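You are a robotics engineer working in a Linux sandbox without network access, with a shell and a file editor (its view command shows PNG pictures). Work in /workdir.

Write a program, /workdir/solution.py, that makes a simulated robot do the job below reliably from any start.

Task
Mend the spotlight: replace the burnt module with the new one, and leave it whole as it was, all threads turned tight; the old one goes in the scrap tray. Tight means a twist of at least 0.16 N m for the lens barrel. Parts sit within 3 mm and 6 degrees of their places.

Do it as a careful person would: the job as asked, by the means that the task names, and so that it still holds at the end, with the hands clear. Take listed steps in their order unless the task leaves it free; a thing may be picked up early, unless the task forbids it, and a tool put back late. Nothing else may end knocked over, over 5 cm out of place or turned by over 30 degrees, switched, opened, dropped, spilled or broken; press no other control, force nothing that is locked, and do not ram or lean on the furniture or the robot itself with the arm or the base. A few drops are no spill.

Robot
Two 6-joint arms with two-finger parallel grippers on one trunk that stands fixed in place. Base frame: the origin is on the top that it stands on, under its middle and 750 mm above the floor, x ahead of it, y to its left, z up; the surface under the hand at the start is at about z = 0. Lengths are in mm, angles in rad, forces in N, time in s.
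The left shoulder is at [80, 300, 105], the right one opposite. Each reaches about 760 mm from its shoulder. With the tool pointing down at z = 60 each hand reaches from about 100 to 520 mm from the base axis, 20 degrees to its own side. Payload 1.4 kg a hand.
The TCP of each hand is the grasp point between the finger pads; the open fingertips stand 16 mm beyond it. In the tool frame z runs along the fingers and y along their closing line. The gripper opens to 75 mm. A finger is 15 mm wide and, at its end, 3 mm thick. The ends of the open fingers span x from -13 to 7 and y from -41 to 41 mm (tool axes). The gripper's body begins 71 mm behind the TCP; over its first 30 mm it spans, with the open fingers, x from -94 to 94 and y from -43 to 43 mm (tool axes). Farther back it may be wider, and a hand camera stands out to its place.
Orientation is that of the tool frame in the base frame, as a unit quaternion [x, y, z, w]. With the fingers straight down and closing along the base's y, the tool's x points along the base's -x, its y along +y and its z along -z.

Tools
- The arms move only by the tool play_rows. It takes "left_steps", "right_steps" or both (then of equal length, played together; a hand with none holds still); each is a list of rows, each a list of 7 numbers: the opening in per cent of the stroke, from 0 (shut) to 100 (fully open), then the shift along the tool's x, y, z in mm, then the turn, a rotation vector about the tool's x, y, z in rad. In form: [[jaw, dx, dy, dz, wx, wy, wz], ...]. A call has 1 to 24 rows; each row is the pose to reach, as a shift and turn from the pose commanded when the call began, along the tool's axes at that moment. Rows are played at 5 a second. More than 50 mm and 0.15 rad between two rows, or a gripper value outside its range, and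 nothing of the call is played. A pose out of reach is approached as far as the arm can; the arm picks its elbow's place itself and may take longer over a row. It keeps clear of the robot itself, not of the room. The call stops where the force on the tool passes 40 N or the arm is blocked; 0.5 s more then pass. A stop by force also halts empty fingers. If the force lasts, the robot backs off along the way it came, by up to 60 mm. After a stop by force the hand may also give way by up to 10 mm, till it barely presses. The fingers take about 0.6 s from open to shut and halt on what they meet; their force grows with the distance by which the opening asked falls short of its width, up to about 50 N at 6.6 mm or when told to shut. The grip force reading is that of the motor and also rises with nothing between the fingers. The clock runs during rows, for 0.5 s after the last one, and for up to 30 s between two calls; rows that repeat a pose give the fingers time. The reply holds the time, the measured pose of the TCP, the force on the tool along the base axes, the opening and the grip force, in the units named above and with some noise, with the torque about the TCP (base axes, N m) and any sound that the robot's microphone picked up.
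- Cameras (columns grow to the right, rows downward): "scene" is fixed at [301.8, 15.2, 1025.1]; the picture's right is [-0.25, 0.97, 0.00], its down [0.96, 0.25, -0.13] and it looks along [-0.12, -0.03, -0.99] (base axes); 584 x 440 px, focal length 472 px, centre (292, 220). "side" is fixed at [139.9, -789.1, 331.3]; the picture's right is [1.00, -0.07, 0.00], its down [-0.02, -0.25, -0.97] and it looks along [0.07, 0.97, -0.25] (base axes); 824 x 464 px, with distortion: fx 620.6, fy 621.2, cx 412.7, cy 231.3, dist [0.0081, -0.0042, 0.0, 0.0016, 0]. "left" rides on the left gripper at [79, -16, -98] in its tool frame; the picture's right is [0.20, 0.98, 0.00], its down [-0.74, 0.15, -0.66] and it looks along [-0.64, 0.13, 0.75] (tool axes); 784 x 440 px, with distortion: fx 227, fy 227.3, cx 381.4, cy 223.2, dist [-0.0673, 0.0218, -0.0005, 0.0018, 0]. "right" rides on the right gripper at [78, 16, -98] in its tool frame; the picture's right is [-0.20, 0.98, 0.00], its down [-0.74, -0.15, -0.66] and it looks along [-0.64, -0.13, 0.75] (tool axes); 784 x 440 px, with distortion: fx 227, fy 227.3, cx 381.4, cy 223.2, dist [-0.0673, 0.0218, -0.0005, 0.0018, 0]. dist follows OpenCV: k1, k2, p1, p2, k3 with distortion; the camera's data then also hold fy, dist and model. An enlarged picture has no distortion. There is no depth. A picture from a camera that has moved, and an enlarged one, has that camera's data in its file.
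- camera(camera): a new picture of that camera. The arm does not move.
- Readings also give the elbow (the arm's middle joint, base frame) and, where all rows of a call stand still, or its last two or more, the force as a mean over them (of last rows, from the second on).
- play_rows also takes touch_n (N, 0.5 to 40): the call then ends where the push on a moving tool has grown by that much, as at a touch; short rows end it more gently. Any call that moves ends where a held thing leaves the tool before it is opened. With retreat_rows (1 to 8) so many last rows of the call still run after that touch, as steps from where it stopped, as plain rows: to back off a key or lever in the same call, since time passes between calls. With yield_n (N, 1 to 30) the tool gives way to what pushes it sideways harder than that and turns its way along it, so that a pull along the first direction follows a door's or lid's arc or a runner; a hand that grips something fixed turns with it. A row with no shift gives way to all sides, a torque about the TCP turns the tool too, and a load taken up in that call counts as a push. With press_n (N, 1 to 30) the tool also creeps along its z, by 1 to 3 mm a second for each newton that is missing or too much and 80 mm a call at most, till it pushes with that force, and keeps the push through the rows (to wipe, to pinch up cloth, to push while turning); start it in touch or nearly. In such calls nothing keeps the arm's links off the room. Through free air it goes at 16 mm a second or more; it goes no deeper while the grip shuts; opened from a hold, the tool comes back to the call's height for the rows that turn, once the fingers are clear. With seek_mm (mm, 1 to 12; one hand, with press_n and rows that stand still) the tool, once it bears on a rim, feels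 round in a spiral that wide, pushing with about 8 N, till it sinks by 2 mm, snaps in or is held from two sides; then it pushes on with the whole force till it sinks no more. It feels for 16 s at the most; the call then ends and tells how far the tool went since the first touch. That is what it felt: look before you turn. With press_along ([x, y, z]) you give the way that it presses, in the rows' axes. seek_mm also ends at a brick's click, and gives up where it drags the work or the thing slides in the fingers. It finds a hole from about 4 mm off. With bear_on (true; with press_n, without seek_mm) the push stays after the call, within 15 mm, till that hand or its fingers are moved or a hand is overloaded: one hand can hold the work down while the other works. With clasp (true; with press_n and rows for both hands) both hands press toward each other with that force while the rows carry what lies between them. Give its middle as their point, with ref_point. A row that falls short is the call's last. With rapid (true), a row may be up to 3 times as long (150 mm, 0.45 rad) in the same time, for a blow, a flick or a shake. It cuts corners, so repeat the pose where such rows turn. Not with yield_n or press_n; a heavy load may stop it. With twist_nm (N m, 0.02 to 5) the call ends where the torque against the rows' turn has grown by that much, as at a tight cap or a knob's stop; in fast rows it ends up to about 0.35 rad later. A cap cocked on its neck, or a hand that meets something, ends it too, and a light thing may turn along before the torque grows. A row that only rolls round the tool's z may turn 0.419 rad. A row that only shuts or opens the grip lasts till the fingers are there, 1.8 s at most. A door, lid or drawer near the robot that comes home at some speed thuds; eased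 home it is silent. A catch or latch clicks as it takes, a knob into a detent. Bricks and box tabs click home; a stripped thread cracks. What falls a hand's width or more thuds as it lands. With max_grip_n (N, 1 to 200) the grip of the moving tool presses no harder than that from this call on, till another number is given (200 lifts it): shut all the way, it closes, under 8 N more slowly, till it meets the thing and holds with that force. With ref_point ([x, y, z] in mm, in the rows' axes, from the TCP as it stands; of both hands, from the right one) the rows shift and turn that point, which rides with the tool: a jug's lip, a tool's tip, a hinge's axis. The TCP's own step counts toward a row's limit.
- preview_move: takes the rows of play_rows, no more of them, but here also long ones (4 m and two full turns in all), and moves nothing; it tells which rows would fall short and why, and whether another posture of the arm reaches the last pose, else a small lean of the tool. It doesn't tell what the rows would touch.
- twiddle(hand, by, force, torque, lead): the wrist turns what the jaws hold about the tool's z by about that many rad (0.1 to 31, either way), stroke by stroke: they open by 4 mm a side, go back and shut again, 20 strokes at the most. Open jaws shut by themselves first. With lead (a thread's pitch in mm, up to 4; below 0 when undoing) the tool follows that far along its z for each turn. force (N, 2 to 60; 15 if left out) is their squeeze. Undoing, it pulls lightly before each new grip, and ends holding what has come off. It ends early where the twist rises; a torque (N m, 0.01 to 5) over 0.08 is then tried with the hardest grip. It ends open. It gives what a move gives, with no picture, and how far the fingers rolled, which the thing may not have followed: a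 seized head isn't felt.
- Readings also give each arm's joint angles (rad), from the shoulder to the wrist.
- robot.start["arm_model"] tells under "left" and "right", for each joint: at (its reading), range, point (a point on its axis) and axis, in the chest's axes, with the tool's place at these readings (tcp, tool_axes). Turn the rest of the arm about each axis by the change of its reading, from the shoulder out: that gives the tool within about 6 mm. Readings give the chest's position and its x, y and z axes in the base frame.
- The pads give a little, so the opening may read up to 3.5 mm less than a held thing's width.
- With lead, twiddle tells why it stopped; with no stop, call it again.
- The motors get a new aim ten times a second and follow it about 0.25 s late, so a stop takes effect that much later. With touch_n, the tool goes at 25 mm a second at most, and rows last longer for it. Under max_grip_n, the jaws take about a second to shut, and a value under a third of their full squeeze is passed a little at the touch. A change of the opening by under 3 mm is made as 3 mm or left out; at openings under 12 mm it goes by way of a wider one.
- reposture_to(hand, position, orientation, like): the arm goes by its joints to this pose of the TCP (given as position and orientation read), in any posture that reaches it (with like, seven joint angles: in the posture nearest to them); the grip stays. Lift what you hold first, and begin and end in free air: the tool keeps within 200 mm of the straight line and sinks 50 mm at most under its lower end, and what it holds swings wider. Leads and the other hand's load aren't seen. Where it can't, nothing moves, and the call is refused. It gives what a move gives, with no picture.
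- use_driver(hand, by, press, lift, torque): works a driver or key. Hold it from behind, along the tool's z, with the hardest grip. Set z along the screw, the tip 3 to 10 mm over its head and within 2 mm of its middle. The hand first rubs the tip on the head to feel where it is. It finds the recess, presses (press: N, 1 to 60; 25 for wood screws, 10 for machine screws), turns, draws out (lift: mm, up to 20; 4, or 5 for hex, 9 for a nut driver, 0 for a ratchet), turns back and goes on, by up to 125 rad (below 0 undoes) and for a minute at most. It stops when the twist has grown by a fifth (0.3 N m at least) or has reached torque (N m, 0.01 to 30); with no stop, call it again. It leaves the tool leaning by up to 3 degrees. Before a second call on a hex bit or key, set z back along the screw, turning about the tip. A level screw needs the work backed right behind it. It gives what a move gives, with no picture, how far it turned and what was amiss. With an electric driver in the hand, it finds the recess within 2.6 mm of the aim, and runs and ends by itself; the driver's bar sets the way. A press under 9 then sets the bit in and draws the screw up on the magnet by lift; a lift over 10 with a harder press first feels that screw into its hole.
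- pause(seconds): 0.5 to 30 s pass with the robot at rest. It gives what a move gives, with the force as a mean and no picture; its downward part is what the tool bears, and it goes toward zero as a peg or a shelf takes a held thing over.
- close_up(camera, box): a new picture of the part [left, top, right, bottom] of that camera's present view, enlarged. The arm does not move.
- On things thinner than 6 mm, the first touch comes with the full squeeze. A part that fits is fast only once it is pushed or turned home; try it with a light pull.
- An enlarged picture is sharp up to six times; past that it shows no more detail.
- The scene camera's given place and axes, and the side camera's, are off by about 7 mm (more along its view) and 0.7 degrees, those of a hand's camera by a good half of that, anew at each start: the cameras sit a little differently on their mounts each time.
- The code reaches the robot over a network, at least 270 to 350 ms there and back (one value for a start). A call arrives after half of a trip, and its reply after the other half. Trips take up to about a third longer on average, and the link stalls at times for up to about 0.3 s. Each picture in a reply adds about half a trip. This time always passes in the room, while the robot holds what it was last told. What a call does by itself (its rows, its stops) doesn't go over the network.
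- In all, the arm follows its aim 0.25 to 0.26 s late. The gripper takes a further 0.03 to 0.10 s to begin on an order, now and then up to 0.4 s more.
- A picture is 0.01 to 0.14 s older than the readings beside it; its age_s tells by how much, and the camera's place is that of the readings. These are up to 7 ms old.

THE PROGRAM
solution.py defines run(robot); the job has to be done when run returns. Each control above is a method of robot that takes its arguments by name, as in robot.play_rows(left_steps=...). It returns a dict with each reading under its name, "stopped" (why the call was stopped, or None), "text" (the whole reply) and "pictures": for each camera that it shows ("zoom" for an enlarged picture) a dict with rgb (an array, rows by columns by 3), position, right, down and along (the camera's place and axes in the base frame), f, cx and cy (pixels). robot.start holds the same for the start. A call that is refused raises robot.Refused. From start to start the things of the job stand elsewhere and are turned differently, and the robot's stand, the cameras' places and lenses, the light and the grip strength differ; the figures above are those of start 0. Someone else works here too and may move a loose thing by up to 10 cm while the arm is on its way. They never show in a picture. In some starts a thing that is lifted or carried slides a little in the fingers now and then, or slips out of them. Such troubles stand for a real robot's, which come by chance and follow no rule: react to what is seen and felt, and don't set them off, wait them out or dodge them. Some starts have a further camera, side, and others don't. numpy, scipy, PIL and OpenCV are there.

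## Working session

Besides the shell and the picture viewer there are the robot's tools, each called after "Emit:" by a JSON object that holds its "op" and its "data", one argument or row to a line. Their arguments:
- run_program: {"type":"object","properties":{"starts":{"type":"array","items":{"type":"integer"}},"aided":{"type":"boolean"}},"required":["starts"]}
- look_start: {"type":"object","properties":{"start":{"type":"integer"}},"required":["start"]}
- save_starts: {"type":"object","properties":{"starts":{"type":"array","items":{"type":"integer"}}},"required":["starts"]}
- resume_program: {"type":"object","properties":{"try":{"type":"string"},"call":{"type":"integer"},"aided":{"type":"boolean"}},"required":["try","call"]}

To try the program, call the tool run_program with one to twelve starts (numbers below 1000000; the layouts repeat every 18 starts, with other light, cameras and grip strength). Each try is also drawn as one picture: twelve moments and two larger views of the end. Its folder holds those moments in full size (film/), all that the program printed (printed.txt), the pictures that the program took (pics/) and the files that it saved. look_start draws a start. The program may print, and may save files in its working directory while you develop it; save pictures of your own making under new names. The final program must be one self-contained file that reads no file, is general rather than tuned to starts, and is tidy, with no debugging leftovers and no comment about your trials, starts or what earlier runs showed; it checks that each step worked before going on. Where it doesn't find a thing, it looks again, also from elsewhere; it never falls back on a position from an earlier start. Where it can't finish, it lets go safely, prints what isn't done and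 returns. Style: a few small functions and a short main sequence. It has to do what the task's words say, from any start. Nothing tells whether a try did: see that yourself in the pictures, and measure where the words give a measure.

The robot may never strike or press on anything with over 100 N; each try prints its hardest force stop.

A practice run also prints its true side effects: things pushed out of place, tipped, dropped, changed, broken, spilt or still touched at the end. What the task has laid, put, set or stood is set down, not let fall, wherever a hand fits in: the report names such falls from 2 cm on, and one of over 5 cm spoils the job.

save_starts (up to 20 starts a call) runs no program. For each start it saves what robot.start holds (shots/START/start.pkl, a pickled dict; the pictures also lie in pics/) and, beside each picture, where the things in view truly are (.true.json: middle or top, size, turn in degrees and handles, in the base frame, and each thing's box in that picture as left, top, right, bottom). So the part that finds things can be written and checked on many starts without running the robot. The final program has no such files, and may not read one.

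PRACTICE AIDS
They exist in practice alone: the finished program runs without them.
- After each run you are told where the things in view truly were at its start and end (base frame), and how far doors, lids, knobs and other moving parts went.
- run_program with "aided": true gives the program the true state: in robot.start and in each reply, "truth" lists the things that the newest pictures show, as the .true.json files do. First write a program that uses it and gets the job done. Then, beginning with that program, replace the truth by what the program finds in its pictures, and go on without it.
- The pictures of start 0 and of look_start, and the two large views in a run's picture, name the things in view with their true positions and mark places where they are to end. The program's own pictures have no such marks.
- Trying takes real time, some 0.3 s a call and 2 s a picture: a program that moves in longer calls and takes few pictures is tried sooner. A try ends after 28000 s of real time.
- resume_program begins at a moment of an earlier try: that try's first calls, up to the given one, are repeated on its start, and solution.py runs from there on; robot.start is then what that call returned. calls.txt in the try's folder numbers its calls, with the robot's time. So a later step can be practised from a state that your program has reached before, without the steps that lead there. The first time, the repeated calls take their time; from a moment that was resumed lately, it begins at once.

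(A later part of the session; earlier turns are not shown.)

```bash
cd /workdir; cat src/e_job.py
```

```text
# ---------------------------------------------------------------- the work

class Job(Bench):
    def use(self, arm):
        """Bring an arm into service, with the other one out of its way."""
        if self.arm not in (None, arm):
            self.rest(self.arm)
        self.arm = arm
        for swing in (0.7, 0.3, 1.1, 0.0):
            if not arm.calibrated:
                self.rest(arm, swing)
                arm.open()
                arm.calibrate()
        if not arm.calibrated:
            raise Trouble(f"the {arm.side} camera does not show the fingers clearly")

    def place_of(self, part):
        return self.arm.where() @ self.grasp if part is self.held else part.pose

    def screens(self, but=None):
        """The fingers and what they hold, as cylinders in the camera's frame."""
        screens, part = self.arm.finger_screens(), self.held
        if part and part is not but:
            screens.append((inv(self.arm.mount) @ self.grasp, part.radius + 1.5, -1, part.height))
        return screens

    def spotlight_shape(self, eye):
        edges = body_shape(eye)
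        for part in self.stack:
            edges = past(edges, eye, part.radius + 1.5, part.seat + 0.5, part.seat + part.height + 4)
        return edges

    def fix(self, shot=None, span=0.25):
        """Teach the arm where it is, from the spotlight's body."""
        arm, body = self.arm, self.body
        if shot is None:
            shot = arm.picture(apply(body.pose, np.vstack([body.hull, rim(85, 25)[:, :3]])), 38)
        expected = inv(shot.pose) @ body.pose
        guesses = [expected] + [expected @ upright(step) for step in rim(25, 0, n=6)[:, :3]]
        T, share = shot.find_any(guesses, self.spotlight_shape, span, self.screens(), 80)
        true_pose = body.pose @ inv(arm.mount @ T)
        surprise = gap(true_pose, arm.where())
        dev_draw(T)  #DEV
        dev('fix %.2f' % share, fmt(surprise))  #DEV
        if share < 0.55 or norm(surprise[:3]) > 60 or norm(surprise[3:]) > 0.2:
            raise Trouble("the spotlight is not where it was")
        arm.learn(true_pose)

    def mishaps(self, part):
        """Other poses that a part may have taken: slid and tipped in the fingers, or fallen over."""
        if part is self.held:
            slid = [upright(-share * part.height * UP) @ self.place_of(part) for share in (0.25, 0.5)]
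            return slid + [self.arm.where() @ pose(rot([0, tip, 0]), 6 * UP) @ self.grasp
                           for tip in (0.2, -0.2, 0.45, -0.45)]
        if self.lost_at is None:
            return []
        ways = [(0.38, k * np.pi / 4) for k in range(8)]
        if part.pose[2, 3] < 10:
            ways += [(tilt, k * np.pi / 6) for tilt in (0.75, 1.15) for k in range(12)]
        if part.pose[2, 3] < 10 and part in self.tubes:
            ways[8:8] = [(np.pi / 2, k * np.pi / 12) for k in np.arange(-5.5, 6)]
        return [part.leaning(part.pose[:3, 3], *way) for way in ways]

    def measure(self, shot, part, span):
        """Fit a part to a picture; give its pose and the share of its edges that were met."""
        screens, camera = self.screens(but=part), self.arm.where() @ self.arm.mount
        guesses = inv(camera) @ ([self.place_of(part)] + self.mishaps(part))
        reach, astray = 20 if part is self.held else 55, not self.on_body(self.place_of(part))
        if astray:
            body = inv(camera) @ self.body.pose
            screens += [(body, 40, PLATE_TOP, 70), (body, 23, 70, self.top(but=part))]
        T, share = shot.find_any(guesses, part.shape, span, screens, reach)
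        if part not in self.tubes:
            T = shot.spin(T, holes_shape, np.radians(np.arange(-90, 90, 4)))
            T, share = shot.fit(T, part.shape, screens, widths=(8, 5, 3, 2, 2))
        if part.fallen and astray and share <= GOOD_FIT and part is not self.new:
            other, plain = shot.find_any(guesses, part.plain_shape, span, screens, reach)
            T, share = max((T, share), (other, 0.92 * plain), key=itemgetter(1))  # plain fits come easy
        dev_draw(T)  #DEV
        return camera @ T, share

    def possible(self, part, T):
        """No part sinks into the spotlight, and none floats unless it is held."""
        if self.on_body(self.place_of(part)):
            return T[2, 3] > part.seat - 6
        ground = PLATE_TOP * (square_reach(T[:3, 3], self.body.pose) < 80)
        return part is self.held or -18 < part.lowest(T)[2] < ground + 18

    def observe(self, part, spans=(0.04, 0.2)):
        """Measure a part's pose; over the spotlight, measure the spotlight in the same picture."""
        arm, points = self.arm, apply(self.place_of(part), part.hull)
        on_body = self.on_body(self.place_of(part))
        if part is self.held and not arm.holds(part):
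            raise Trouble(f"the {part.name} is no longer in the fingers")
        if part is self.held and self.lean_needed() < CROSSWISE:  # the camera would look down its bore
            part.pose = self.place_of(part)
            return None
        if on_body:
            points = np.vstack([points, apply(self.body.pose, rim(39, 59)[:, :3])])
        for span in spans:
            shot = arm.picture(points, 200 * span)
            if on_body:
                self.fix(shot, span)
            seen, share = self.measure(shot, part, span)
            dev('see %s %.2f' % (part.name, share), fmt(gap(seen, self.place_of(part))), 'at ' + fmt(gap(seen, at_height(self.body.pose, 0))) if on_body else '', dev_truth(part.name))  #DEV
            if share > (0.7 if span < 0.1 else 0.63) and self.possible(part, seen):
                part.pose = seen
                if part is self.held:
                    self.grasp = inv(arm.where()) @ seen
                return shot
        if part in self.loose + self.stack[-1:]:
            self.lose(part, part.pose)
        raise Trouble(f"the {part.name} is not where it should be")

    def hover(self, part, way=None):
        """Bring the open hand over a part, above all loose things, and look at it."""
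        top = max(*apply(part.pose, part.hull)[:, 2], self.barrel.height - 6)
        point = np.r_[part.middle()[:2], top + FINGER_REACH + 18]
        arm, heading, lean = way or self.lookout(point)
        self.use(arm)
        arm.open(2 * part.radius + 22)
        arm.travel(hand_pose(point, heading, lean), self.clear_height())
        if self.on_body(part.pose):
            self.fix()
        self.observe(part, (0.2,))

    def reach_for(self, part, arm, heading, lean, by_ends=False):
        """Bring the open fingers round a part, looking at it on the way."""
        self.hover(part, (arm, heading, lean))
        if by_ends:
            arm.open(part.height + 20)
        grip_z = part.height / 2 if by_ends else part.grip_z
        goal = lambda rise: hand_pose(apply(part.pose, grip_z * UP) + rise * UP, heading, lean)
        for rise in (part.height - grip_z + FINGER_REACH + 6, 4):
            arm.shift(gap(goal(rise), arm.where()), 4)
            self.observe(part)
        arm.creep(goal(0), 1.5, 1.3)
        arm.shift(gap(arm.reading, arm.command) / 2)    # unstrained joints stay put as the fingers shut

    def grip(self, part):
        self.arm.shut(part.grip_n)
        if not self.arm.holds(part):
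            raise Trouble(f"the fingers did not close on the {part.name}")

    def lift(self, part):
        """Raise the gripped part straight up and see that it came along.
        One that hangs by the fingertips is put back on the table for a better grip."""
        arm, origin = self.arm, part.pose
        z = self.clear_height(part) if part in self.stack else origin[2, 3] + part.grip_z + 25
        (self.stack if part in self.stack else self.loose).remove(part)
        self.held, self.grasp = part, inv(arm.where()) @ origin
        arm.play(arm.line(arm.command, arm.aim(at_height(arm.where(), z)), 8))
        self.observe(part)
        if inv(self.grasp)[2, 3] > part.grip_z + 10 and origin[2, 3] < 10:
            self.lower(origin, part.pose[2, 3], 9)
            raise Trouble(f"the {part.name} slid in the fingers")

    def take(self, part, target=None, keyed=False, leans=LEANS):
        """Pick a part up, in a way that suits putting it at the target."""
        if keyed:
            place = part.pose[:3, 3]
            self.hover(part, self.plan(part, target))
            part.pose = upright(place, yaw_of(part.pose))
        self.reach_for(part, *self.plan(part, target, keyed, leans))
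        self.grip(part)
        self.lift(part)

    def lean_needed(self):
        """The lean of the hand at which the held part is upright."""
        hand = inv(self.grasp)
        return np.arctan2(-hand[2, 0], -hand[2, 2])

    def placing(self, place, keyed=False):
        """How easily the held part gets to a place, from what height, and its pose there.
        That is upright, as far as the hand can make up for its tipping in the fingers."""
        part, hand, needed = self.held, inv(self.grasp), self.lean_needed()
        lean, height = np.clip(needed, 0.12, FAR_FORWARD), self.clear_height(part)
        if needed < CROSSWISE:
            lean, height = FAR_BACK, 100    # the hand can lean back only when it is low
        tipped = pose(rot((needed - lean) * hand[:3, 1]))
        tipped = at_height(tipped, -part.lowest(tipped)[2])
        turned = yaw_of(place) + yaw_of(hand)
        ease, heading = self.best_heading(self.arm, place[:3, 3] + (tipped @ hand)[2, 3] * UP, lean,
                                          height, (turned, turned + np.pi) if keyed else None)
        return ease, height, upright(place[:3, 3], heading - yaw_of(hand)) @ tipped

    def carry(self, place, z, keyed=False):
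        """Carry the held part to a height over a place; give the pose that it is to have there."""
        arm, clear = self.arm, self.clear_height(self.held)
        ease, height, goal = self.placing(place, keyed)
        if ease <= 0:
            raise Trouble(f"the {arm.side} hand cannot bring the {self.held.name} to its place")
        if height < clear:
            over = place[:3, 3] + height * UP
            heading = self.best_heading(arm, over, LEANS[0], clear)[1]
            arm.travel(hand_pose(over, heading, LEANS[0]), clear)
        arm.travel(at_height(goal, z + goal[2, 3] - place[2, 3]) @ inv(self.grasp), height)
        return goal

    def steer(self, goal, tolerance):
        """Bring the held part to a pose in free air."""
        for _ in range(4):
            self.observe(self.held)
            miss = gap(goal, self.held.pose)
            dev('   miss', fmt(miss))  #DEV
            if norm(miss[:2]) < tolerance and abs(miss[2]) < 3 + tolerance and norm(miss[3:]) < 0.03:
                return
            self.arm.creep(goal @ inv(self.grasp), 0.8 * tolerance, 2.5 + tolerance)

    def lower(self, goal, above, tolerance):
        """Lower the held part from a height until it rests at the goal, and let go of it there."""
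        arm, part = self.arm, self.held
        for _ in range(5):
            self.steer(at_height(goal, above), tolerance)
            touched = arm.shift((goal[2, 3] - part.pose[2, 3] - 35) * UP, 3, touch_n=5)
            self.observe(part)
            if touched and part.pose[2, 3] < goal[2, 3] + 0.8 + 2 * tolerance:
                break
            arm.shift((above - part.pose[2, 3]) * UP, 8)
        else:
            raise Trouble(f"the {part.name} does not come to rest at its place")
        self.let_go()

    def let_go(self):
        """Open the fingers, draw them up clear of the part, and see that it stays."""
        arm, part, self.held = self.arm, self.held, None
        part.pose = part.settled(part.pose)
        (self.stack if self.on_body(part.pose) else self.loose).append(part)
        arm.open(2 * part.radius + 16)
        arm.shift((part.height - part.grip_z + FINGER_REACH + 12) * UP)
        self.observe(part)

    def set_down(self, place):
        goal = self.carry(place, 48)
        self.lower(goal, 48 + goal[2, 3] - place[2, 3], 9)

    def set_aside(self, arms=None):
        """Set the held part down at a free spot that suits the hand and, by preference, the arms."""
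        for place in self.free_spots(arms or [self.arm]):
            if self.placing(place)[0] > 0.2 + 0.15 * self.setbacks * self.chance.random() ** 3:
                return self.set_down(place)
        raise Trouble(f"there is no room to set the {self.held.name} down")

    def upturned(self, tube):
        """The barrel's open end is black, unlike its lens.
        The cup's underside is an even grey, unlike its mottled mirror."""
        self.hover(tube)
        shot = self.observe(tube)
        ring = apply(inv(shot.pose) @ tube.pose, rim(15.5, tube.height)[:, :3])
        greys = shot.sample(shot.pixels(ring)[None]).mean(-1)
        dev('upturned', abs(np.diff(np.log(greys + 5))).mean(), greys.mean() / shot.image.mean())  #DEV
        if tube is self.barrel:
            return greys.mean() < 0.2 * shot.image.mean()
        return abs(np.diff(np.log(greys + 5))).mean() < 0.04

    def turn_over(self, tube):
        """Right a tube in the open, by two quarter turns from new grips.
        The hand tips it most of the way each time, and its weight does the rest."""
        self.take(tube)
        self.set_aside()
        self.take(tube, leans=[FAR_FORWARD])
        self.grasp = tube.end_for_end(self.grasp)
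        self.set_aside()
        self.take(tube)
        self.set_aside()

    def sweep(self, lean):
        """The headings between which the hand can turn the barrel: up to 110 degrees apart."""
        arm, barrel = self.arm, self.barrel
        point, height = barrel.pose[:3, 3] + barrel.grip_z * UP, self.clear_height(barrel)
        headings = arm.bearing(barrel.pose) + 0.16 * np.arange(-9, 10)
        easy = [self.ease(arm, point, heading, lean, height) > 0.3 for heading in headings]
        spans = [(b - a - 0.1 * abs(a + b - 18), headings[a], headings[b])
                 for a in range(19) for b in range(a + 2, min(a + 13, 19)) if all(easy[a:b + 1])]
        if not spans:
            raise Trouble("there is no room to turn the lens barrel")
        return max(spans)[1:]

    def stroke(self, start, end, lean, rise, turn=0.12, **options):
        """Turn the hand about the spotlight's axis, at the height of the barrel's grip."""
        arm, barrel = self.arm, self.barrel
        point = self.body.pose[:3, 3] + (barrel.pose[2, 3] + barrel.grip_z) * UP
        commands = [arm.aim(hand_pose(point + rise * t * UP, start + (end - start) * t, lean))
                    for t in np.linspace(0, 1, int(abs(end - start) / turn) + 2)[1:]]
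        return arm.play(commands + commands[-1:], **options)

    def strokes(self, way):
        """Undo (1) or do up (-1) the barrel. After the first grip and after each stroke, tell whether
        it has run against a stop."""
        barrel = self.barrel
        arm, _, lean = self.plan(barrel)
        self.use(arm)
        start, end = self.sweep(lean)[::way]
        dev('sweep', np.degrees([start, end]))  #DEV
        for heading in ((start + end) / 2, end):
            arm.travel(hand_pose(self.body.pose[:3, 3] + 155 * UP, heading, lean), 155)
            self.fix()
        self.reach_for(barrel, arm, start, lean)
        rise = PITCH * (end - start) / (2 * np.pi)
        self.grip(barrel)
        yield False
        for _ in range(int(5 * PITCH / max(abs(rise), 0.1))):
            if way > 0:
                limit = TIGHT if barrel.pose[2, 3] > THREAD_TOP - 1 else 1.5
                stopped = self.stroke(start, end, lean, rise, twist_nm=limit)
            else:
                turn = 0.12 if barrel.pose[2, 3] > barrel.seat + 1.5 else 0.03
                stopped = self.stroke(start, end, lean, rise - 2, turn, twist_nm=TIGHT - 0.05)
            self.observe(barrel)
            yield stopped
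            arm.open()
            self.stroke(yaw_of(arm.where()), start, lean, 0)
            self.grip(barrel)
        raise Trouble("the lens barrel's thread does not come to its end")

    def unscrew(self):
        """Undo the barrel until it follows a light pull, and lift it off."""
        barrel = self.barrel
        for _ in self.strokes(1):
            if barrel.pose[2, 3] > THREAD_TOP - 1:
                self.arm.shift(9 * UP)
                self.observe(barrel)
                if barrel.pose[2, 3] > THREAD_TOP + 1.5:
                    return self.lift(barrel)
                self.arm.shift(-9 * UP)

    def resists(self):
        """Twist the gripped barrel on in small steps: does it stand the twist that counts as tight?"""
        for _ in range(12):
            self.arm.shift(np.r_[0, 0, 0, -0.02 * UP])
            if self.arm.twist > TIGHT:
                return True
        return False

    def find_pins(self):
        """Turn the frame of the square body so that its x axis runs through the pins."""
        body, point = self.body, self.body.pose[:3, 3] + 115 * UP
        arm, heading, lean = self.lookout(point)
        self.use(arm)
        arm.travel(hand_pose(point, heading, lean), self.clear_height())
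        self.fix()
        shot = arm.picture(apply(body.pose, rim(24, 77)[:, :3]))
        body.pose = shot.pose @ shot.spin(inv(shot.pose) @ body.pose, pins_shape, (0, np.pi / 2))

    # The steps. Each may be begun again from whatever state a setback has left.

    def take_off(self, part):
        if part in self.stack:
            self.unscrew() if part is self.barrel else self.take(part)
            self.set_aside()

    def scrap(self, part):
        if part in self.stack or not self.in_tray[cell_of(part.pose)]:
            self.take(part, self.tray.pose)
            self.carry(self.tray.pose, 95)
            floor = find_tray(self.arm.picture(apply(self.tray.pose, rim(140, 20)[:, :3])))
            if floor is None:
                raise Trouble("the scrap tray is not where it was")
            self.set_down(floor)

    def seat_of(self, part):
        return at_height(self.body.pose, THREAD_TOP if part is self.barrel else part.seat)

    def sits(self, part):
        return norm(gap(part.pose, self.seat_of(part))[:3]) < 2.5

    def put_on(self, part):
        self.take_off(part)
        under, keyed = {self.cup: self.new, self.barrel: self.cup}.get(part), part is self.new
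        if under and self.setbacks:
            self.hover(under)
        if under and not self.sits(under):
            self.put_on(under)
        if keyed:
            self.find_pins()
        elif part.fallen and self.upturned(part):
            self.turn_over(part)
            raise Trouble(f"the {part.name} was upside down")
        self.take(part, self.seat_of(part), keyed)
        goal = self.carry(self.seat_of(part), self.top() + 4 + part.height / 2, keyed)
        self.fix()
        self.lower(goal, self.top() + 6, 0.6)
        if not self.sits(part):
            raise Trouble(f"the {part.name} does not sit right")

    def screw_on(self, barrel):
        self.put_on(barrel)
        for stopped in self.strokes(-1):
            if stopped and barrel.pose[2, 3] < barrel.seat + 1 and self.resists():
                return self.arm.open()

    # Setbacks

    def recover(self):
        """See whether the hand still holds its part, and let go of anything else."""
        arm, part = self.arm, self.held
        if arm:
            arm.note(self.robot.pause(seconds=1))
            if part and not arm.holds(part):
                self.lose(part, self.place_of(part))
            if not self.held:
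                arm.open(arm.opening + 16)
                self.rest(arm)
                arm.forget()

    def landings(self, part):
        """Where a part may have come down: on the table, on the spotlight, or on its foot plate."""
        part.pose = upright(self.lost_at)
        sightings = self.sightings(find_part, part, self.taken)
        yield next(sightings)
        yield self.seat_of(part)
        yield find_newcomer(self.scene, self.was_bare & ~self.taken, self.lost_at)
        for point in rim(58, PLATE_TOP, n=8)[:, :3]:
            yield self.body.pose @ upright(point)
        yield from sightings

    def seek(self, part):
        """Find a missing part; take it off if it sits crooked on the spotlight."""
        for place in self.landings(part):
            if place is not None:
                part.pose = place
                with suppress(Trouble):
                    if not (part is self.burnt and self.in_tray[cell_of(place)]):
                        self.hover(part)
                    break
        else:
            part.pose = upright(self.lost_at)
            self.make_room(part)
            raise Trouble(f"the {part.name} is not to be found")
        self.lost_at = None
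        if not self.on_body(part.pose):
            self.loose.append(self.stack.pop())
        elif tilt_of(part.pose) > 0.15:
            self.take(part)

    def pull_out(self, part):
        """Take a lying part by its two ends, and lay it down where the fingers fit round it."""
        across, height = np.arctan2(part.pose[0, 2], -part.pose[1, 2]), self.clear_height(part)
        ways = [(self.ease(arm, part.middle(), heading, lean, height), arm, heading, lean)
                for arm in self.arms for heading in (across, across + np.pi) for lean in LEANS]
        ease, arm, heading, lean = max(ways, key=itemgetter(0))
        goal = self.open_ground(part, arm, lean)
        dev('pull out', [(round(w[0], 2), w[1].side, round(np.degrees(w[2])), round(np.degrees(w[3]))) for w in ways if w[0] > 0], goal)  #DEV
        if ease <= 0 or goal is None or tilt_of(part.pose) < LYING:
            self.make_room(part)
            raise Trouble(f"no hand can get at the {part.name}")
        self.reach_for(part, arm, heading, lean, by_ends=True)
        arm.shut(part.grip_n)
        if abs(arm.opening - part.height) > 6:
            raise Trouble(f"the fingers did not close on the {part.name}")
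        grasp = inv(arm.where()) @ part.pose
        arm.travel(upright(25 * UP) @ goal, height)
        arm.shift(-60 * UP, 3, touch_n=5)
        part.pose = part.settled(arm.where() @ grasp)
        arm.open(part.height + 20)
        arm.shift(60 * UP)
        self.observe(part)

    def retrieve(self, part):
        """Pick up a part that lies askew, from more open ground if need be."""
        try:
            self.plan(part)
            if FORCE_PULL and self.setbacks <= 1 and tilt_of(part.pose) > LYING: raise Trouble()  #DEV
        except Trouble:
            self.pull_out(part)
        self.take(part)

    def make_room(self, part):
        """Move away what lies so close to a part that it may hide it or hinder the hand."""
        for other in [other for other in self.loose if other is not part]:
            if norm(gap(other.pose, part.pose)[:2]) < 100 and not self.in_tray[cell_of(other.pose)]:
                self.take(other)
                self.set_aside()

    def take_stock(self):
        """Empty the hand, make sure where everything is, and stand up what lies askew."""
        if self.held and self.setbacks > 1:
            self.survey()
        for _ in range(12):
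            if self.held:
                self.set_aside(self.arms)
            self.survey()
            if self.lost_at is not None:
                self.seek(self.stack[-1])
            elif any(map(self.askew, self.loose)):
                self.retrieve(next(filter(self.askew, self.loose)))
            else:
                return
        raise Trouble("the parts do not stay where they are put")

    def attempt(self, step, part):
        """Do a step, over again after each setback; tell whether it worked in the end."""
        dev('STEP', step.__name__, part.name)  #DEV
        for self.setbacks in range(8):
            try:
                if self.setbacks:
                    self.recover()
                self.take_stock()
                if self.setbacks > 1:
                    self.make_room(part)
                step(part)
                return True
            except (Trouble, self.robot.Refused) as trouble:
                dev('TROUBLE', trouble)  #DEV
                print(f"Setback: {trouble}")
        return False

    def give_up(self):
        """Take the arm aside, and there put down what it may still hold."""
        with suppress(Trouble, self.robot.Refused):
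            self.recover()
            if self.held:
                self.rest(self.arm)
            if self.held and self.arm.shift(-180 * UP, 4, touch_n=5):
                self.arm.open()
                self.arm.shift(80 * UP)


def run(robot):
    job = Job(robot)
    steps = [(job.take_off, job.barrel), (job.take_off, job.cup), (job.scrap, job.burnt),
             (job.put_on, job.new), (job.put_on, job.cup), (job.screw_on, job.barrel),
             (job.scrap, job.burnt)]    # the last step only makes sure of it
    while steps and job.attempt(*steps[0]):
        steps.pop(0)
    if steps:
        job.give_up()
        print("Not done:", ", ".join(f"{step.__name__} {part.name}" for step, part in steps))
```

```bash
cd /workdir; cat src/d_bench.py
```

```text
# ---------------------------------------------------------------- the table from above

CELL = 2.0
GRID = np.mgrid[0:640:CELL, -480:480:CELL, 0:1].reshape(3, 320, 480).transpose(1, 2, 0)
TABLE = np.array([78.0, 113.0, 98.0])


def top_view(shot, z):
    """The picture laid onto a level grid, with its colours matched to the table's."""
    points = apply(inv(shot.pose), GRID + z * UP)
    pixels = shot.pixels(points)
    view = shot.sample(pixels) + 1
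    view[(points[..., 2] < 20) | ((pixels < 0) | (pixels > shot.size)).any(-1)] = 0
    green = (view[..., 1] > 1.15 * view[..., 0]) & (view[..., 1] > view[..., 2])
    return view * TABLE / np.median(view[green], axis=0) if green.any() else view


def is_green(view):
    return (view[..., 1] > 1.22 * view[..., 0]) & (view[..., 1] > view[..., 2])


def is_table(view):
    """Green, and about as bright as the table round it: the shiny cup mirrors the colour."""
    level = np.where(is_green(view), view[..., 1], TABLE[1]).clip(1, 255).astype(np.uint8)
    return is_green(view) & (abs(np.log(level / cv2.medianBlur(level, 41))) < 0.3)


def is_tray(view, redness=1.45):
    return (view[..., 0] > redness * view[..., 1]) & (view[..., 2] > 0.75 * view[..., 1])


def distance_to(T):
    return norm(GRID[..., :2] - T[:2, 3], axis=-1)


def square_reach(points, T):
    """How far points lie from the middle of a square at pose T, measured along its sides."""
    return abs(apply(inv(T), points)[..., :2]).max(-1)


def cell_of(T):
    return tuple(np.clip((T[:2, 3] - GRID[0, 0, :2]) // CELL, 0, [319, 479]).astype(int))


def best_place(score):
    return GRID[np.unravel_index(score.argmax(), score.shape)]


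def room_in(mask):
    return CELL * cv2.distanceTransform(np.pad(mask, 1).astype(np.uint8), cv2.DIST_L2, 5)[1:-1, 1:-1]


def filled(mask, cells):
    return cv2.morphologyEx(mask.astype(np.uint8), cv2.MORPH_CLOSE, np.ones((cells, cells))) > 0


def mean_over(image, mask):
    return cv2.filter2D(image.astype(np.float32), -1, (mask / mask.sum()).astype(np.float32))


def roundness(view, radius):
    """How fully a circle of this radius, drawn about each cell, runs along edges."""
    slopes = ((np.gradient(view, axis=0) + 1j * np.gradient(view, axis=1)) ** 2).mean(-1)
    way = (GRID[:41, :41] - GRID[20, 20] + 1e-3) @ [1, -1j, 0]
    ring = (abs(abs(way) - radius) < 2) * (way / abs(way)) ** 2
    return fftconvolve(slopes / (abs(slopes) + 9), ring / abs(ring).sum(), "same").real


def find_body(shot):
    """The spotlight's foot: a dark square with bare table all round."""
    view, patch, found = top_view(shot, 15), GRID[:111, :111] - GRID[55, 55], []
    bare = is_green(view)
    dark = ~bare & ~is_tray(view) & (view.max(-1) < 110) & (view[..., 2] < 1.5 * view[..., 0])
    for yaw in np.radians(np.arange(0, 90, 3)):
        reach = square_reach(patch, upright(0 * UP, yaw))
        score = (mean_over(dark, (reach > 48) & (reach < 66))
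                 * mean_over(bare, (reach > 66) & (reach < 78)))
        found.append((score.max(), upright(best_place(score), yaw)))
    score, T = max(found, key=itemgetter(0))
    dev('find body', score, T[:2, 3])  #DEV
    return T if score > 0.5 else None


def find_tray(shot):
    """The middle of the red tray's floor, whatever lies in it."""
    room = room_in(filled(is_tray(top_view(shot, 24)), 25))
    dev('find tray', room.max(), GRID[room > room.max() - 5].mean(0))  #DEV
    return upright(GRID[room > room.max() - 5].mean(0) + 4 * UP) if room.max() > 40 else None


def find_part(shot, part, taken):
    """A patch of the part's colour and size, at both foot and top, with a round rim."""
    foot, top = (top_view(shot, share * part.height) for share in (0.1, 0.9))
    solid = [filled(~is_table(view) & ~is_tray(view, 1.8), 3) for view in (foot, top)]
    solid = solid[0] & solid[1] & ~taken
    reach = norm(GRID[:61, :61] - GRID[30, 30], axis=-1) - part.radius
    score = mean_over(solid, reach < 0) - mean_over(solid, (reach > 7) & (reach < 17))
    tint = np.log((mean_over(top, reach < -3) + 10) / np.add(part.colour, 10))
    score += roundness(top, part.radius) - 0.2 * abs(tint.mean(-1)) - 4 * tint.std(-1)
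    if part.pose is not None:
        score -= np.clip(distance_to(part.pose) - 120, 0, 200) / 1000
    dev('find', part.name, score.max(), best_place(score), mean_over(top, reach < -3)[np.unravel_index(score.argmax(), score.shape)], 'next', score[distance_to(upright(best_place(score))) > 40].max())  #DEV
    return upright(best_place(score)) if score.max() > 1.0 else None


def find_newcomer(shot, was_bare, lost_at):
    """The largest patch that used to be bare table, by preference near where a part was lost."""
    room = room_in(was_bare & ~is_table(top_view(shot, 15)))
    dev('newcomer', room.max(), best_place(room - distance_to(upright(lost_at)) / 100))  #DEV
    return upright(best_place(room - distance_to(upright(lost_at)) / 100)) if room.max() > 6 else None


# ---------------------------------------------------------------- the things, and ways to get at them

HEADINGS = np.radians(np.arange(-90, 91, 15))
LEANS = np.radians([20, 30, 10])
FAR_FORWARD, FAR_BACK = 0.66, -0.52    # the farthest leans with the fingers at the table
CROSSWISE = -0.6                       # a held part that needs more lean back lies across the hand
TIPPED, LYING = 0.25, 0.9              # from these tilts on, a part is askew, or on its side
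# The hand's bulk, as balls in the tool's frame: x, y, z and radius.
SIDE_BALLS = [(0, 31, 6, 10), (0, 38, 6, 10), (0, 45, -40, 15), (-45, 40, -35, 13), (-90, 42, -50, 12),
              (0, 40, -90, 30)]
HAND_BALLS = np.array([(x, side * y, z, radius) for side in (-1, 1) for x, y, z, radius in SIDE_BALLS]
                      + [(45, 0, -95, 25), (80, 0, -95, 28), (0, 0, -160, 38), (-70, 0, -165, 35)])


class Thing:
    """Its pose is that of the middle of its foot; its seat is that height on the spotlight."""

    def __init__(self, name, shape, radius, height, seat=0.0, grip_z=0.0, grip_n=0, colour=None):
        self.name, self.shape, self.radius, self.height = name, shape, radius, height
        self.seat, self.grip_z, self.grip_n, self.colour = seat, grip_z, grip_n, colour
        self.hull = np.vstack([rim(radius, z, n=16)[:, :3] for z in (0, height)])
        self.pose, self.fallen = None, False

    def plain_shape(self, eye):
        """Its outer wall alone, which looks alike from both ends."""
        return tube_shape(eye, self.radius, MODULE_WALL if self.shape is burnt_shape else self.height)

    def end_for_end(self, T):
        return T @ pose(FLIP, self.height * UP)

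    def middle(self):
        return apply(self.pose, self.height / 2 * UP)

    def lowest(self, T):
        return min(apply(T, self.hull), key=itemgetter(2))

    def leaning(self, point, tilt, heading):
        """The pose in which it rests at the level of a point, with its middle over it."""
        rise = self.height / 2 * np.cos(tilt) + self.radius * np.sin(tilt)
        return (upright(point + rise * UP, heading) @ pose(rot([0, -tilt, 0]))
                @ upright(-self.height / 2 * UP))

    def settled(self, T):
        """How it comes to lie when let go at T: it rocks on its rim, to stand or onto its side."""
        tilt, hinge, pivot = tilt_of(T), np.cross(UP, T[:3, 2]), self.lowest(T)
        R = rot((np.pi / 2 * (tilt > LYING) - tilt) * hinge / (norm(hinge) + 1e-9))
        return pose(R, pivot - R @ pivot) @ T


class Bench:
    """A part is in the stack on the spotlight, lies loose, or is held by the arm in use. One that
    has slipped counts as the top of the stack until it is found."""

    def __init__(self, robot):
        self.robot, self.arms = robot, [Arm(robot, "right"), Arm(robot, "left")]
        self.body = Thing("spotlight", body_shape, 38, 62)
        self.tray = Thing("scrap tray", None, 80, 24)
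        self.barrel = Thing("lens barrel", barrel_shape, 27, 58.1, 62, 38, 25, (61, 64, 63))
        self.cup = Thing("reflector cup", cup_shape, 20, 22.2, 85, 22, 8, (57, 68, 63))
        self.burnt = Thing("burnt module", burnt_shape, 19, 17, 74, 21, 20, (77, 57, 40))
        self.new = Thing("new module", new_shape, 19, 17, 74, 21, 20, (192, 187, 155))
        self.tubes = self.cup, self.barrel
        self.stack, self.loose = [self.burnt, self.cup, self.barrel], [self.new]
        self.arm = self.held = self.grasp = self.lost_at = None
        self.scene = self.taken = self.bare = self.was_bare = self.in_tray = self.clutter = None
        self.setbacks, self.chance = 0, np.random.default_rng(0)

    def top(self, but=None):
        """The height of the spotlight as it stands now."""
        return max([PIN_TOP] + [part.seat + part.height for part in self.stack if part is not but])

    def clear_height(self, part=None):
        """At this height the hand passes over the spotlight, however far a held part slides down."""
        hanging = part.height + 6 if part else 0
        return max(self.top(but=part) + hanging, self.top() + 15) + FINGER_REACH

    def rest(self, arm, swing=0.7):
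        """Take an arm out to its side, where it hides nothing."""
        goal = arm.from_polar([swing * np.sign(arm.points[0, 1]), 260, 160, 0, -0.05, 0])
        if norm(goal[:3, 3] - arm.where()[:3, 3]) > 40:
            arm.travel(goal, self.clear_height(self.held))

    def lose(self, part, place):
        """Note that a part is missing from a place; only one is sought at a time."""
        if self.lost_at is None and place is not None:
            self.loose = [other for other in self.loose if other is not part]
            self.stack = [other for other in self.stack if other is not part] + [part]
            self.held, self.lost_at, part.fallen = None, place[:3, 3], True

    def sightings(self, finder, *arguments):
        """Where a thing shows in the scene camera's picture, and then in one from each empty hand."""
        yield finder(self.scene, *arguments)
        for arm, other in (self.arms, self.arms[::-1]):
            if not (self.held and arm is self.arm):
                self.rest(other)
                inward = -np.sign(arm.points[0, 1])
                arm.travel(arm.from_polar([0.3 * inward, 240, 180, 0.4 * inward, -0.2, 0]), 180)
                shot = arm.picture(GRID[::40, ::40].reshape(-1, 3))
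                self.rest(arm)
                yield finder(shot, *arguments)

    def locate(self, thing, finder, *arguments):
        """Where a thing is. A loose part that does not show is left to a closer look."""
        for place in self.sightings(finder, *arguments):
            if place is not None:
                return place
        if thing not in self.loose or thing.pose is None:
            raise Trouble(f"the {thing.name} is not in sight")
        if not (self.held or thing.fallen):
            self.lose(thing, thing.pose)
        return thing.pose

    def survey(self):
        """Find all the things anew, but for parts that lie askew: those take a close look."""
        for arm in self.arms:
            self.rest(arm)
        box = [0, 0, *self.robot.start["pictures"]["scene"]["rgb"].shape[1::-1]]
        reply = self.robot.close_up(camera="scene", box=box)
        self.scene = Shot(reply["pictures"]["zoom"])
        dev_survey(self, reply)  #DEV
        body, old = self.locate(self.body, find_body), self.body.pose
        if old is None or norm(gap(body, old)[:2]) > 6 or abs(wrap(gap(body, old)[5], np.pi / 2)) > 0.1:
            self.body.pose = body
        self.tray.pose = self.locate(self.tray, find_tray)
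        self.taken, eye = square_reach(GRID, body) < 74, self.scene.pose[:3, 3]
        for arm in self.arms:
            sight = apply(arm.where(), arm.mount[:3, 3]) - eye
            self.taken |= distance_to(upright(eye - sight * eye[2] / sight[2])) < 45
        for part in sorted(self.loose, key=lambda part: part is self.cup):
            if not self.askew(part):
                part.pose = self.locate(part, find_part, part, self.taken)
            if part in self.loose:
                self.taken |= distance_to(upright(part.middle())) < part.radius + 0.3 * part.height + 4
        for part in self.stack:
            part.pose = at_height(self.body.pose, part.seat)
        self.map_table()

    def map_table(self):
        """Note where the table is bare, where the tray is, and where unknown things stand."""
        view = top_view(self.scene, 15)
        dev_image('survey', view)  #DEV
        self.bare = is_table(view)
        if self.lost_at is None:
            self.was_bare = self.bare | self.taken
        self.in_tray = filled(is_tray(view), 25) & (distance_to(self.tray.pose) < 110)
        wall = self.in_tray & (room_in(self.in_tray) < 5)
        self.tray.hull = GRID[wall][::5] + 28 * UP - self.tray.pose[:3, 3]
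        other = ~is_green(view) & ~self.taken & (room_in(~self.in_tray) > 8)
        for arm in self.arms:
            other &= distance_to(upright(arm.points[0])) > 110
        depth = room_in(other)[::4, ::4]
        slope = 2.4 if self.setbacks > 2 else 75    # at need the hand may lean over their very feet
        self.clutter = (GRID[::4, ::4] + slope * depth[..., None] * UP)[depth > 4]

    def on_body(self, place):
        return norm(place[:2, 3] - self.body.pose[:2, 3]) < 30

    def askew(self, part):
        """Has a loose part tipped, or landed on the foot plate?"""
        return part.fallen and (tilt_of(part.pose) > 0.15
                                or square_reach(part.middle(), self.body.pose) < 70)

    def obstacles(self, place):
        """The upper outlines of all that stands on the table, but for what is at the place."""
        plate = GRID[:66:5, :66:5].reshape(-1, 3) - GRID[0, 0] + [-65, -65, PLATE_TOP]
        others = [thing for thing in [self.body, self.tray] + self.stack + self.loose
                  if norm(thing.pose[:2, 3] - place[:2]) > 30]
        clutter = self.clutter[norm(self.clutter[:, :2] - place[:2], axis=1) > 55]
        feet = [rim(50, 130, n=24)[:, :3] + arm.points[0] * [1, 1, 0] for arm in self.arms]
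        return np.vstack([clutter, apply(self.body.pose, plate), *feet]
                         + [apply(thing.pose, thing.hull) for thing in others])

    def ease(self, arm, point, heading, lean, height):
        """From 1 down to -1: how well the hand can be at the point, and come there from a height."""
        goal, tops = hand_pose(point, heading, lean), self.obstacles(point)
        away = apply(goal, HAND_BALLS[:, :3])[:, None] - tops
        room = (np.maximum(norm(away[..., :2], axis=-1), away[..., 2]) - HAND_BALLS[:, 3:]).min()
        swing = abs(wrap(heading - arm.bearing(goal)))
        if room < 0 or swing > 1.65:
            return -1.0
        reach = min(arm.margin(goal) / 0.3, arm.margin(at_height(goal, height)) / 0.15)
        return max(-1, min(1, room / 15, reach) * (1 - 0.1 * swing))

    def best_heading(self, arm, point, lean, height, headings=None):
        if headings is None:
            headings = arm.bearing(upright(point)) + HEADINGS
        return max((self.ease(arm, point, heading, lean, height), heading) for heading in headings)

    def lookout(self, point):
        """The arm, heading and lean for a look with the hand at a point."""
        for lean in (LEANS[0], FAR_FORWARD):
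            ways = {arm: self.best_heading(arm, point, lean, self.clear_height()) for arm in self.arms}
            arm = max(ways, key=lambda arm: ways[arm][0] * (1 + 0.5 * (arm is self.arm)))
            if ways[arm][0] > 0:
                return arm, ways[arm][1], lean
        raise Trouble("no hand can get there for a look")

    def headings(self, arm, part):
        """A part that has tipped is taken from the side to which it leans, or if it can, the other."""
        if tilt_of(part.pose) < TIPPED:
            return arm.bearing(part.pose) + HEADINGS
        x, y, z = part.pose[:3, 2]
        headings = np.arctan2(-y, -x) + np.array([0, -0.18, 0.18]) / np.hypot(x, y)
        return np.r_[headings, headings + np.pi] if z > np.cos(LYING) else headings

    def plan(self, part, target=None, keyed=False, leans=LEANS):
        """The arm, heading and lean that suit both taking the part and putting it at the target.
        After a setback chance has a say, so that the same way is not tried over and over."""
        lying, source, plans = tilt_of(part.pose) > LYING, apply(part.pose, part.grip_z * UP), []
        height = self.clear_height(None if lying else part)
        for arm in self.arms:
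            for cost, lean in zip((0, 0.2, 0.25), LEANS[1:2] if lying else leans):
                cost += 0.1 * (arm is not self.arm) + norm(source - arm.points[0]) / 1000
                put = 1.0
                if target is not None:
                    point = target[:3, 3] + part.grip_z * UP
                    put = self.best_heading(arm, point, lean, height)[0]
                for heading in self.headings(arm, part):
                    take = self.ease(arm, source, heading, lean, height)
                    if take <= 0:
                        continue
                    if keyed:
                        turned = heading + yaw_of(target) - yaw_of(part.pose)
                        put = self.best_heading(arm, point, lean, height, (turned, turned + np.pi))[0]
                    luck = 0.1 * self.setbacks * self.chance.random()
                    plans.append((min(take, put if put > 0 else -1) - cost + luck, arm, heading, lean))
        if not plans and leans is LEANS:
            part.pose = part.end_for_end(part.pose) if lying else part.pose
            return self.plan(part, target, keyed, [FAR_FORWARD])
        if not plans:
            raise Trouble(f"no hand can get at the {part.name}")
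        dev('plan', part.name, [(round(p[0], 2), p[1].side, round(np.degrees(p[2])), round(np.degrees(p[3]))) for p in sorted(plans, key=lambda p: -p[0])[:3]])  #DEV
        return max(plans, key=itemgetter(0))[1:]

    def free_spots(self, arms):
        """Places on the bare table, best first: well clear of everything and easy for the arms."""
        free = self.bare.copy()
        for part in self.loose:
            free &= distance_to(part.pose) > part.radius + 10
        room = room_in(free)
        stretch = np.max([abs(distance_to(upright(arm.points[0])) - 320) for arm in arms], axis=0)
        score = np.minimum(room, 85) - 0.5 * np.maximum(stretch - 70, 0)
        score -= 0.08 * distance_to(self.body.pose) + 100 * (GRID[..., 0] < 170) + 1000 * (room < 40)
        while score.max() > -1000:
            place = upright(best_place(score))
            yield place
            score[distance_to(place) < 35] = -1000

    def open_ground(self, part, arm, lean):
        """A pose for the hand to lay a part down from a grip by its ends, so that it can then be
        taken along its axis."""
        height = self.clear_height(part)
        for place in self.free_spots([arm]):
            point = place[:3, 3] + part.radius * UP
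            for side in (-1, 1):
                heading = arm.bearing(place) + side
                if min(self.ease(arm, point, heading, lean, height),
                       self.ease(arm, point, heading - side * np.pi / 2, LEANS[1], height)) > 0.3:
                    return hand_pose(point, heading, lean)
        return None
```

```bash
cd /workdir; grep -n -E "STEP|TROUBLE|DROPPED|pull out|survey" runs/061_start75/dev.txt | cut -c1-260 | head -70; echo; grep -n -E "STEP|TROUBLE|DROPPED|pull out" runs/061_start71/dev.txt | cut -c1-260 | head -60
```

```text
1:[0 0s] STEP take_off lens barrel
196:[37 284s] DROPPED at [ 205.99 -123.25  187.34]
197:[37 284s] TROUBLE DROPPED
215:[38 341s] pull out [] [[  0.04  -1.    -0.01 354.1 ]
243:[46 383s] TROUBLE no hand can get at the lens barrel
286:[50 473s] STEP take_off reflector cup
318:[58 515s] STEP scrap burnt module
347:[64 553s] TROUBLE the right hand cannot bring the burnt module to its place
390:[75 631s] STEP put_on new module
423:[82 686s] DROPPED at [ 196.68 -161.85  122.08]
424:[82 686s] TROUBLE DROPPED
515:[99 842s] STEP put_on reflector cup
543:[103 884s] DROPPED at [ 266.47 -193.43  135.5 ]
544:[103 884s] TROUBLE DROPPED
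572:[108 922s] TROUBLE no hand can get at the reflector cup
590:[112 950s] TROUBLE no hand can get at the reflector cup
608:[116 977s] TROUBLE no hand can get at the reflector cup
626:[120 1003s] TROUBLE no hand can get at the reflector cup
644:[124 1030s] TROUBLE no hand can get at the reflector cup
662:[128 1057s] TROUBLE no hand can get at the reflector cup
680:[132 1083s] TROUBLE no hand can get at the reflector cup

1:[0 0s] STEP take_off lens barrel
103:[20 181s] DROPPED at [184.25 -41.47 158.07]
104:[20 181s] TROUBLE DROPPED
127:[23 253s] pull out [(0.26, 'left', -7, 20), (0.21, 'left', -7, 30), (0.1, 'left', -7, 10)] [[ -0.72   0.65   0.26 412.09]
176:[31 360s] STEP take_off reflector cup
207:[39 398s] STEP scrap burnt module
245:[44 445s] DROPPED at [297.49 258.34 121.04]
246:[44 445s] TROUBLE DROPPED
271:[47 516s] pull out [(0.88, 'left', -86, 20), (0.88, 'left', -86, 30), (0.88, 'left', -86, 10)] [[ -0.53   0.83   0.19 450.6 ]
279:[48 526s] TROUBLE the burnt module is not where it should be
308:[52 586s] STEP put_on new module
379:[68 691s] STEP put_on reflector cup
409:[74 749s] DROPPED at [290.54  78.05 125.75]
410:[74 749s] TROUBLE DROPPED
496:[93 886s] STEP screw_on lens barrel
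579:[114 1076s] TROUBLE the left arm did not get where it was sent
583:[114 1090s] TROUBLE the left arm did not get where it was sent
602:[116 1140s] TROUBLE the left arm did not get where it was sent
698:[139 1355s] TROUBLE the right arm did not get where it was sent
807:[163 1599s] TROUBLE the right arm did not get where it was sent
1000:[199 1985s] STEP scrap burnt module
```

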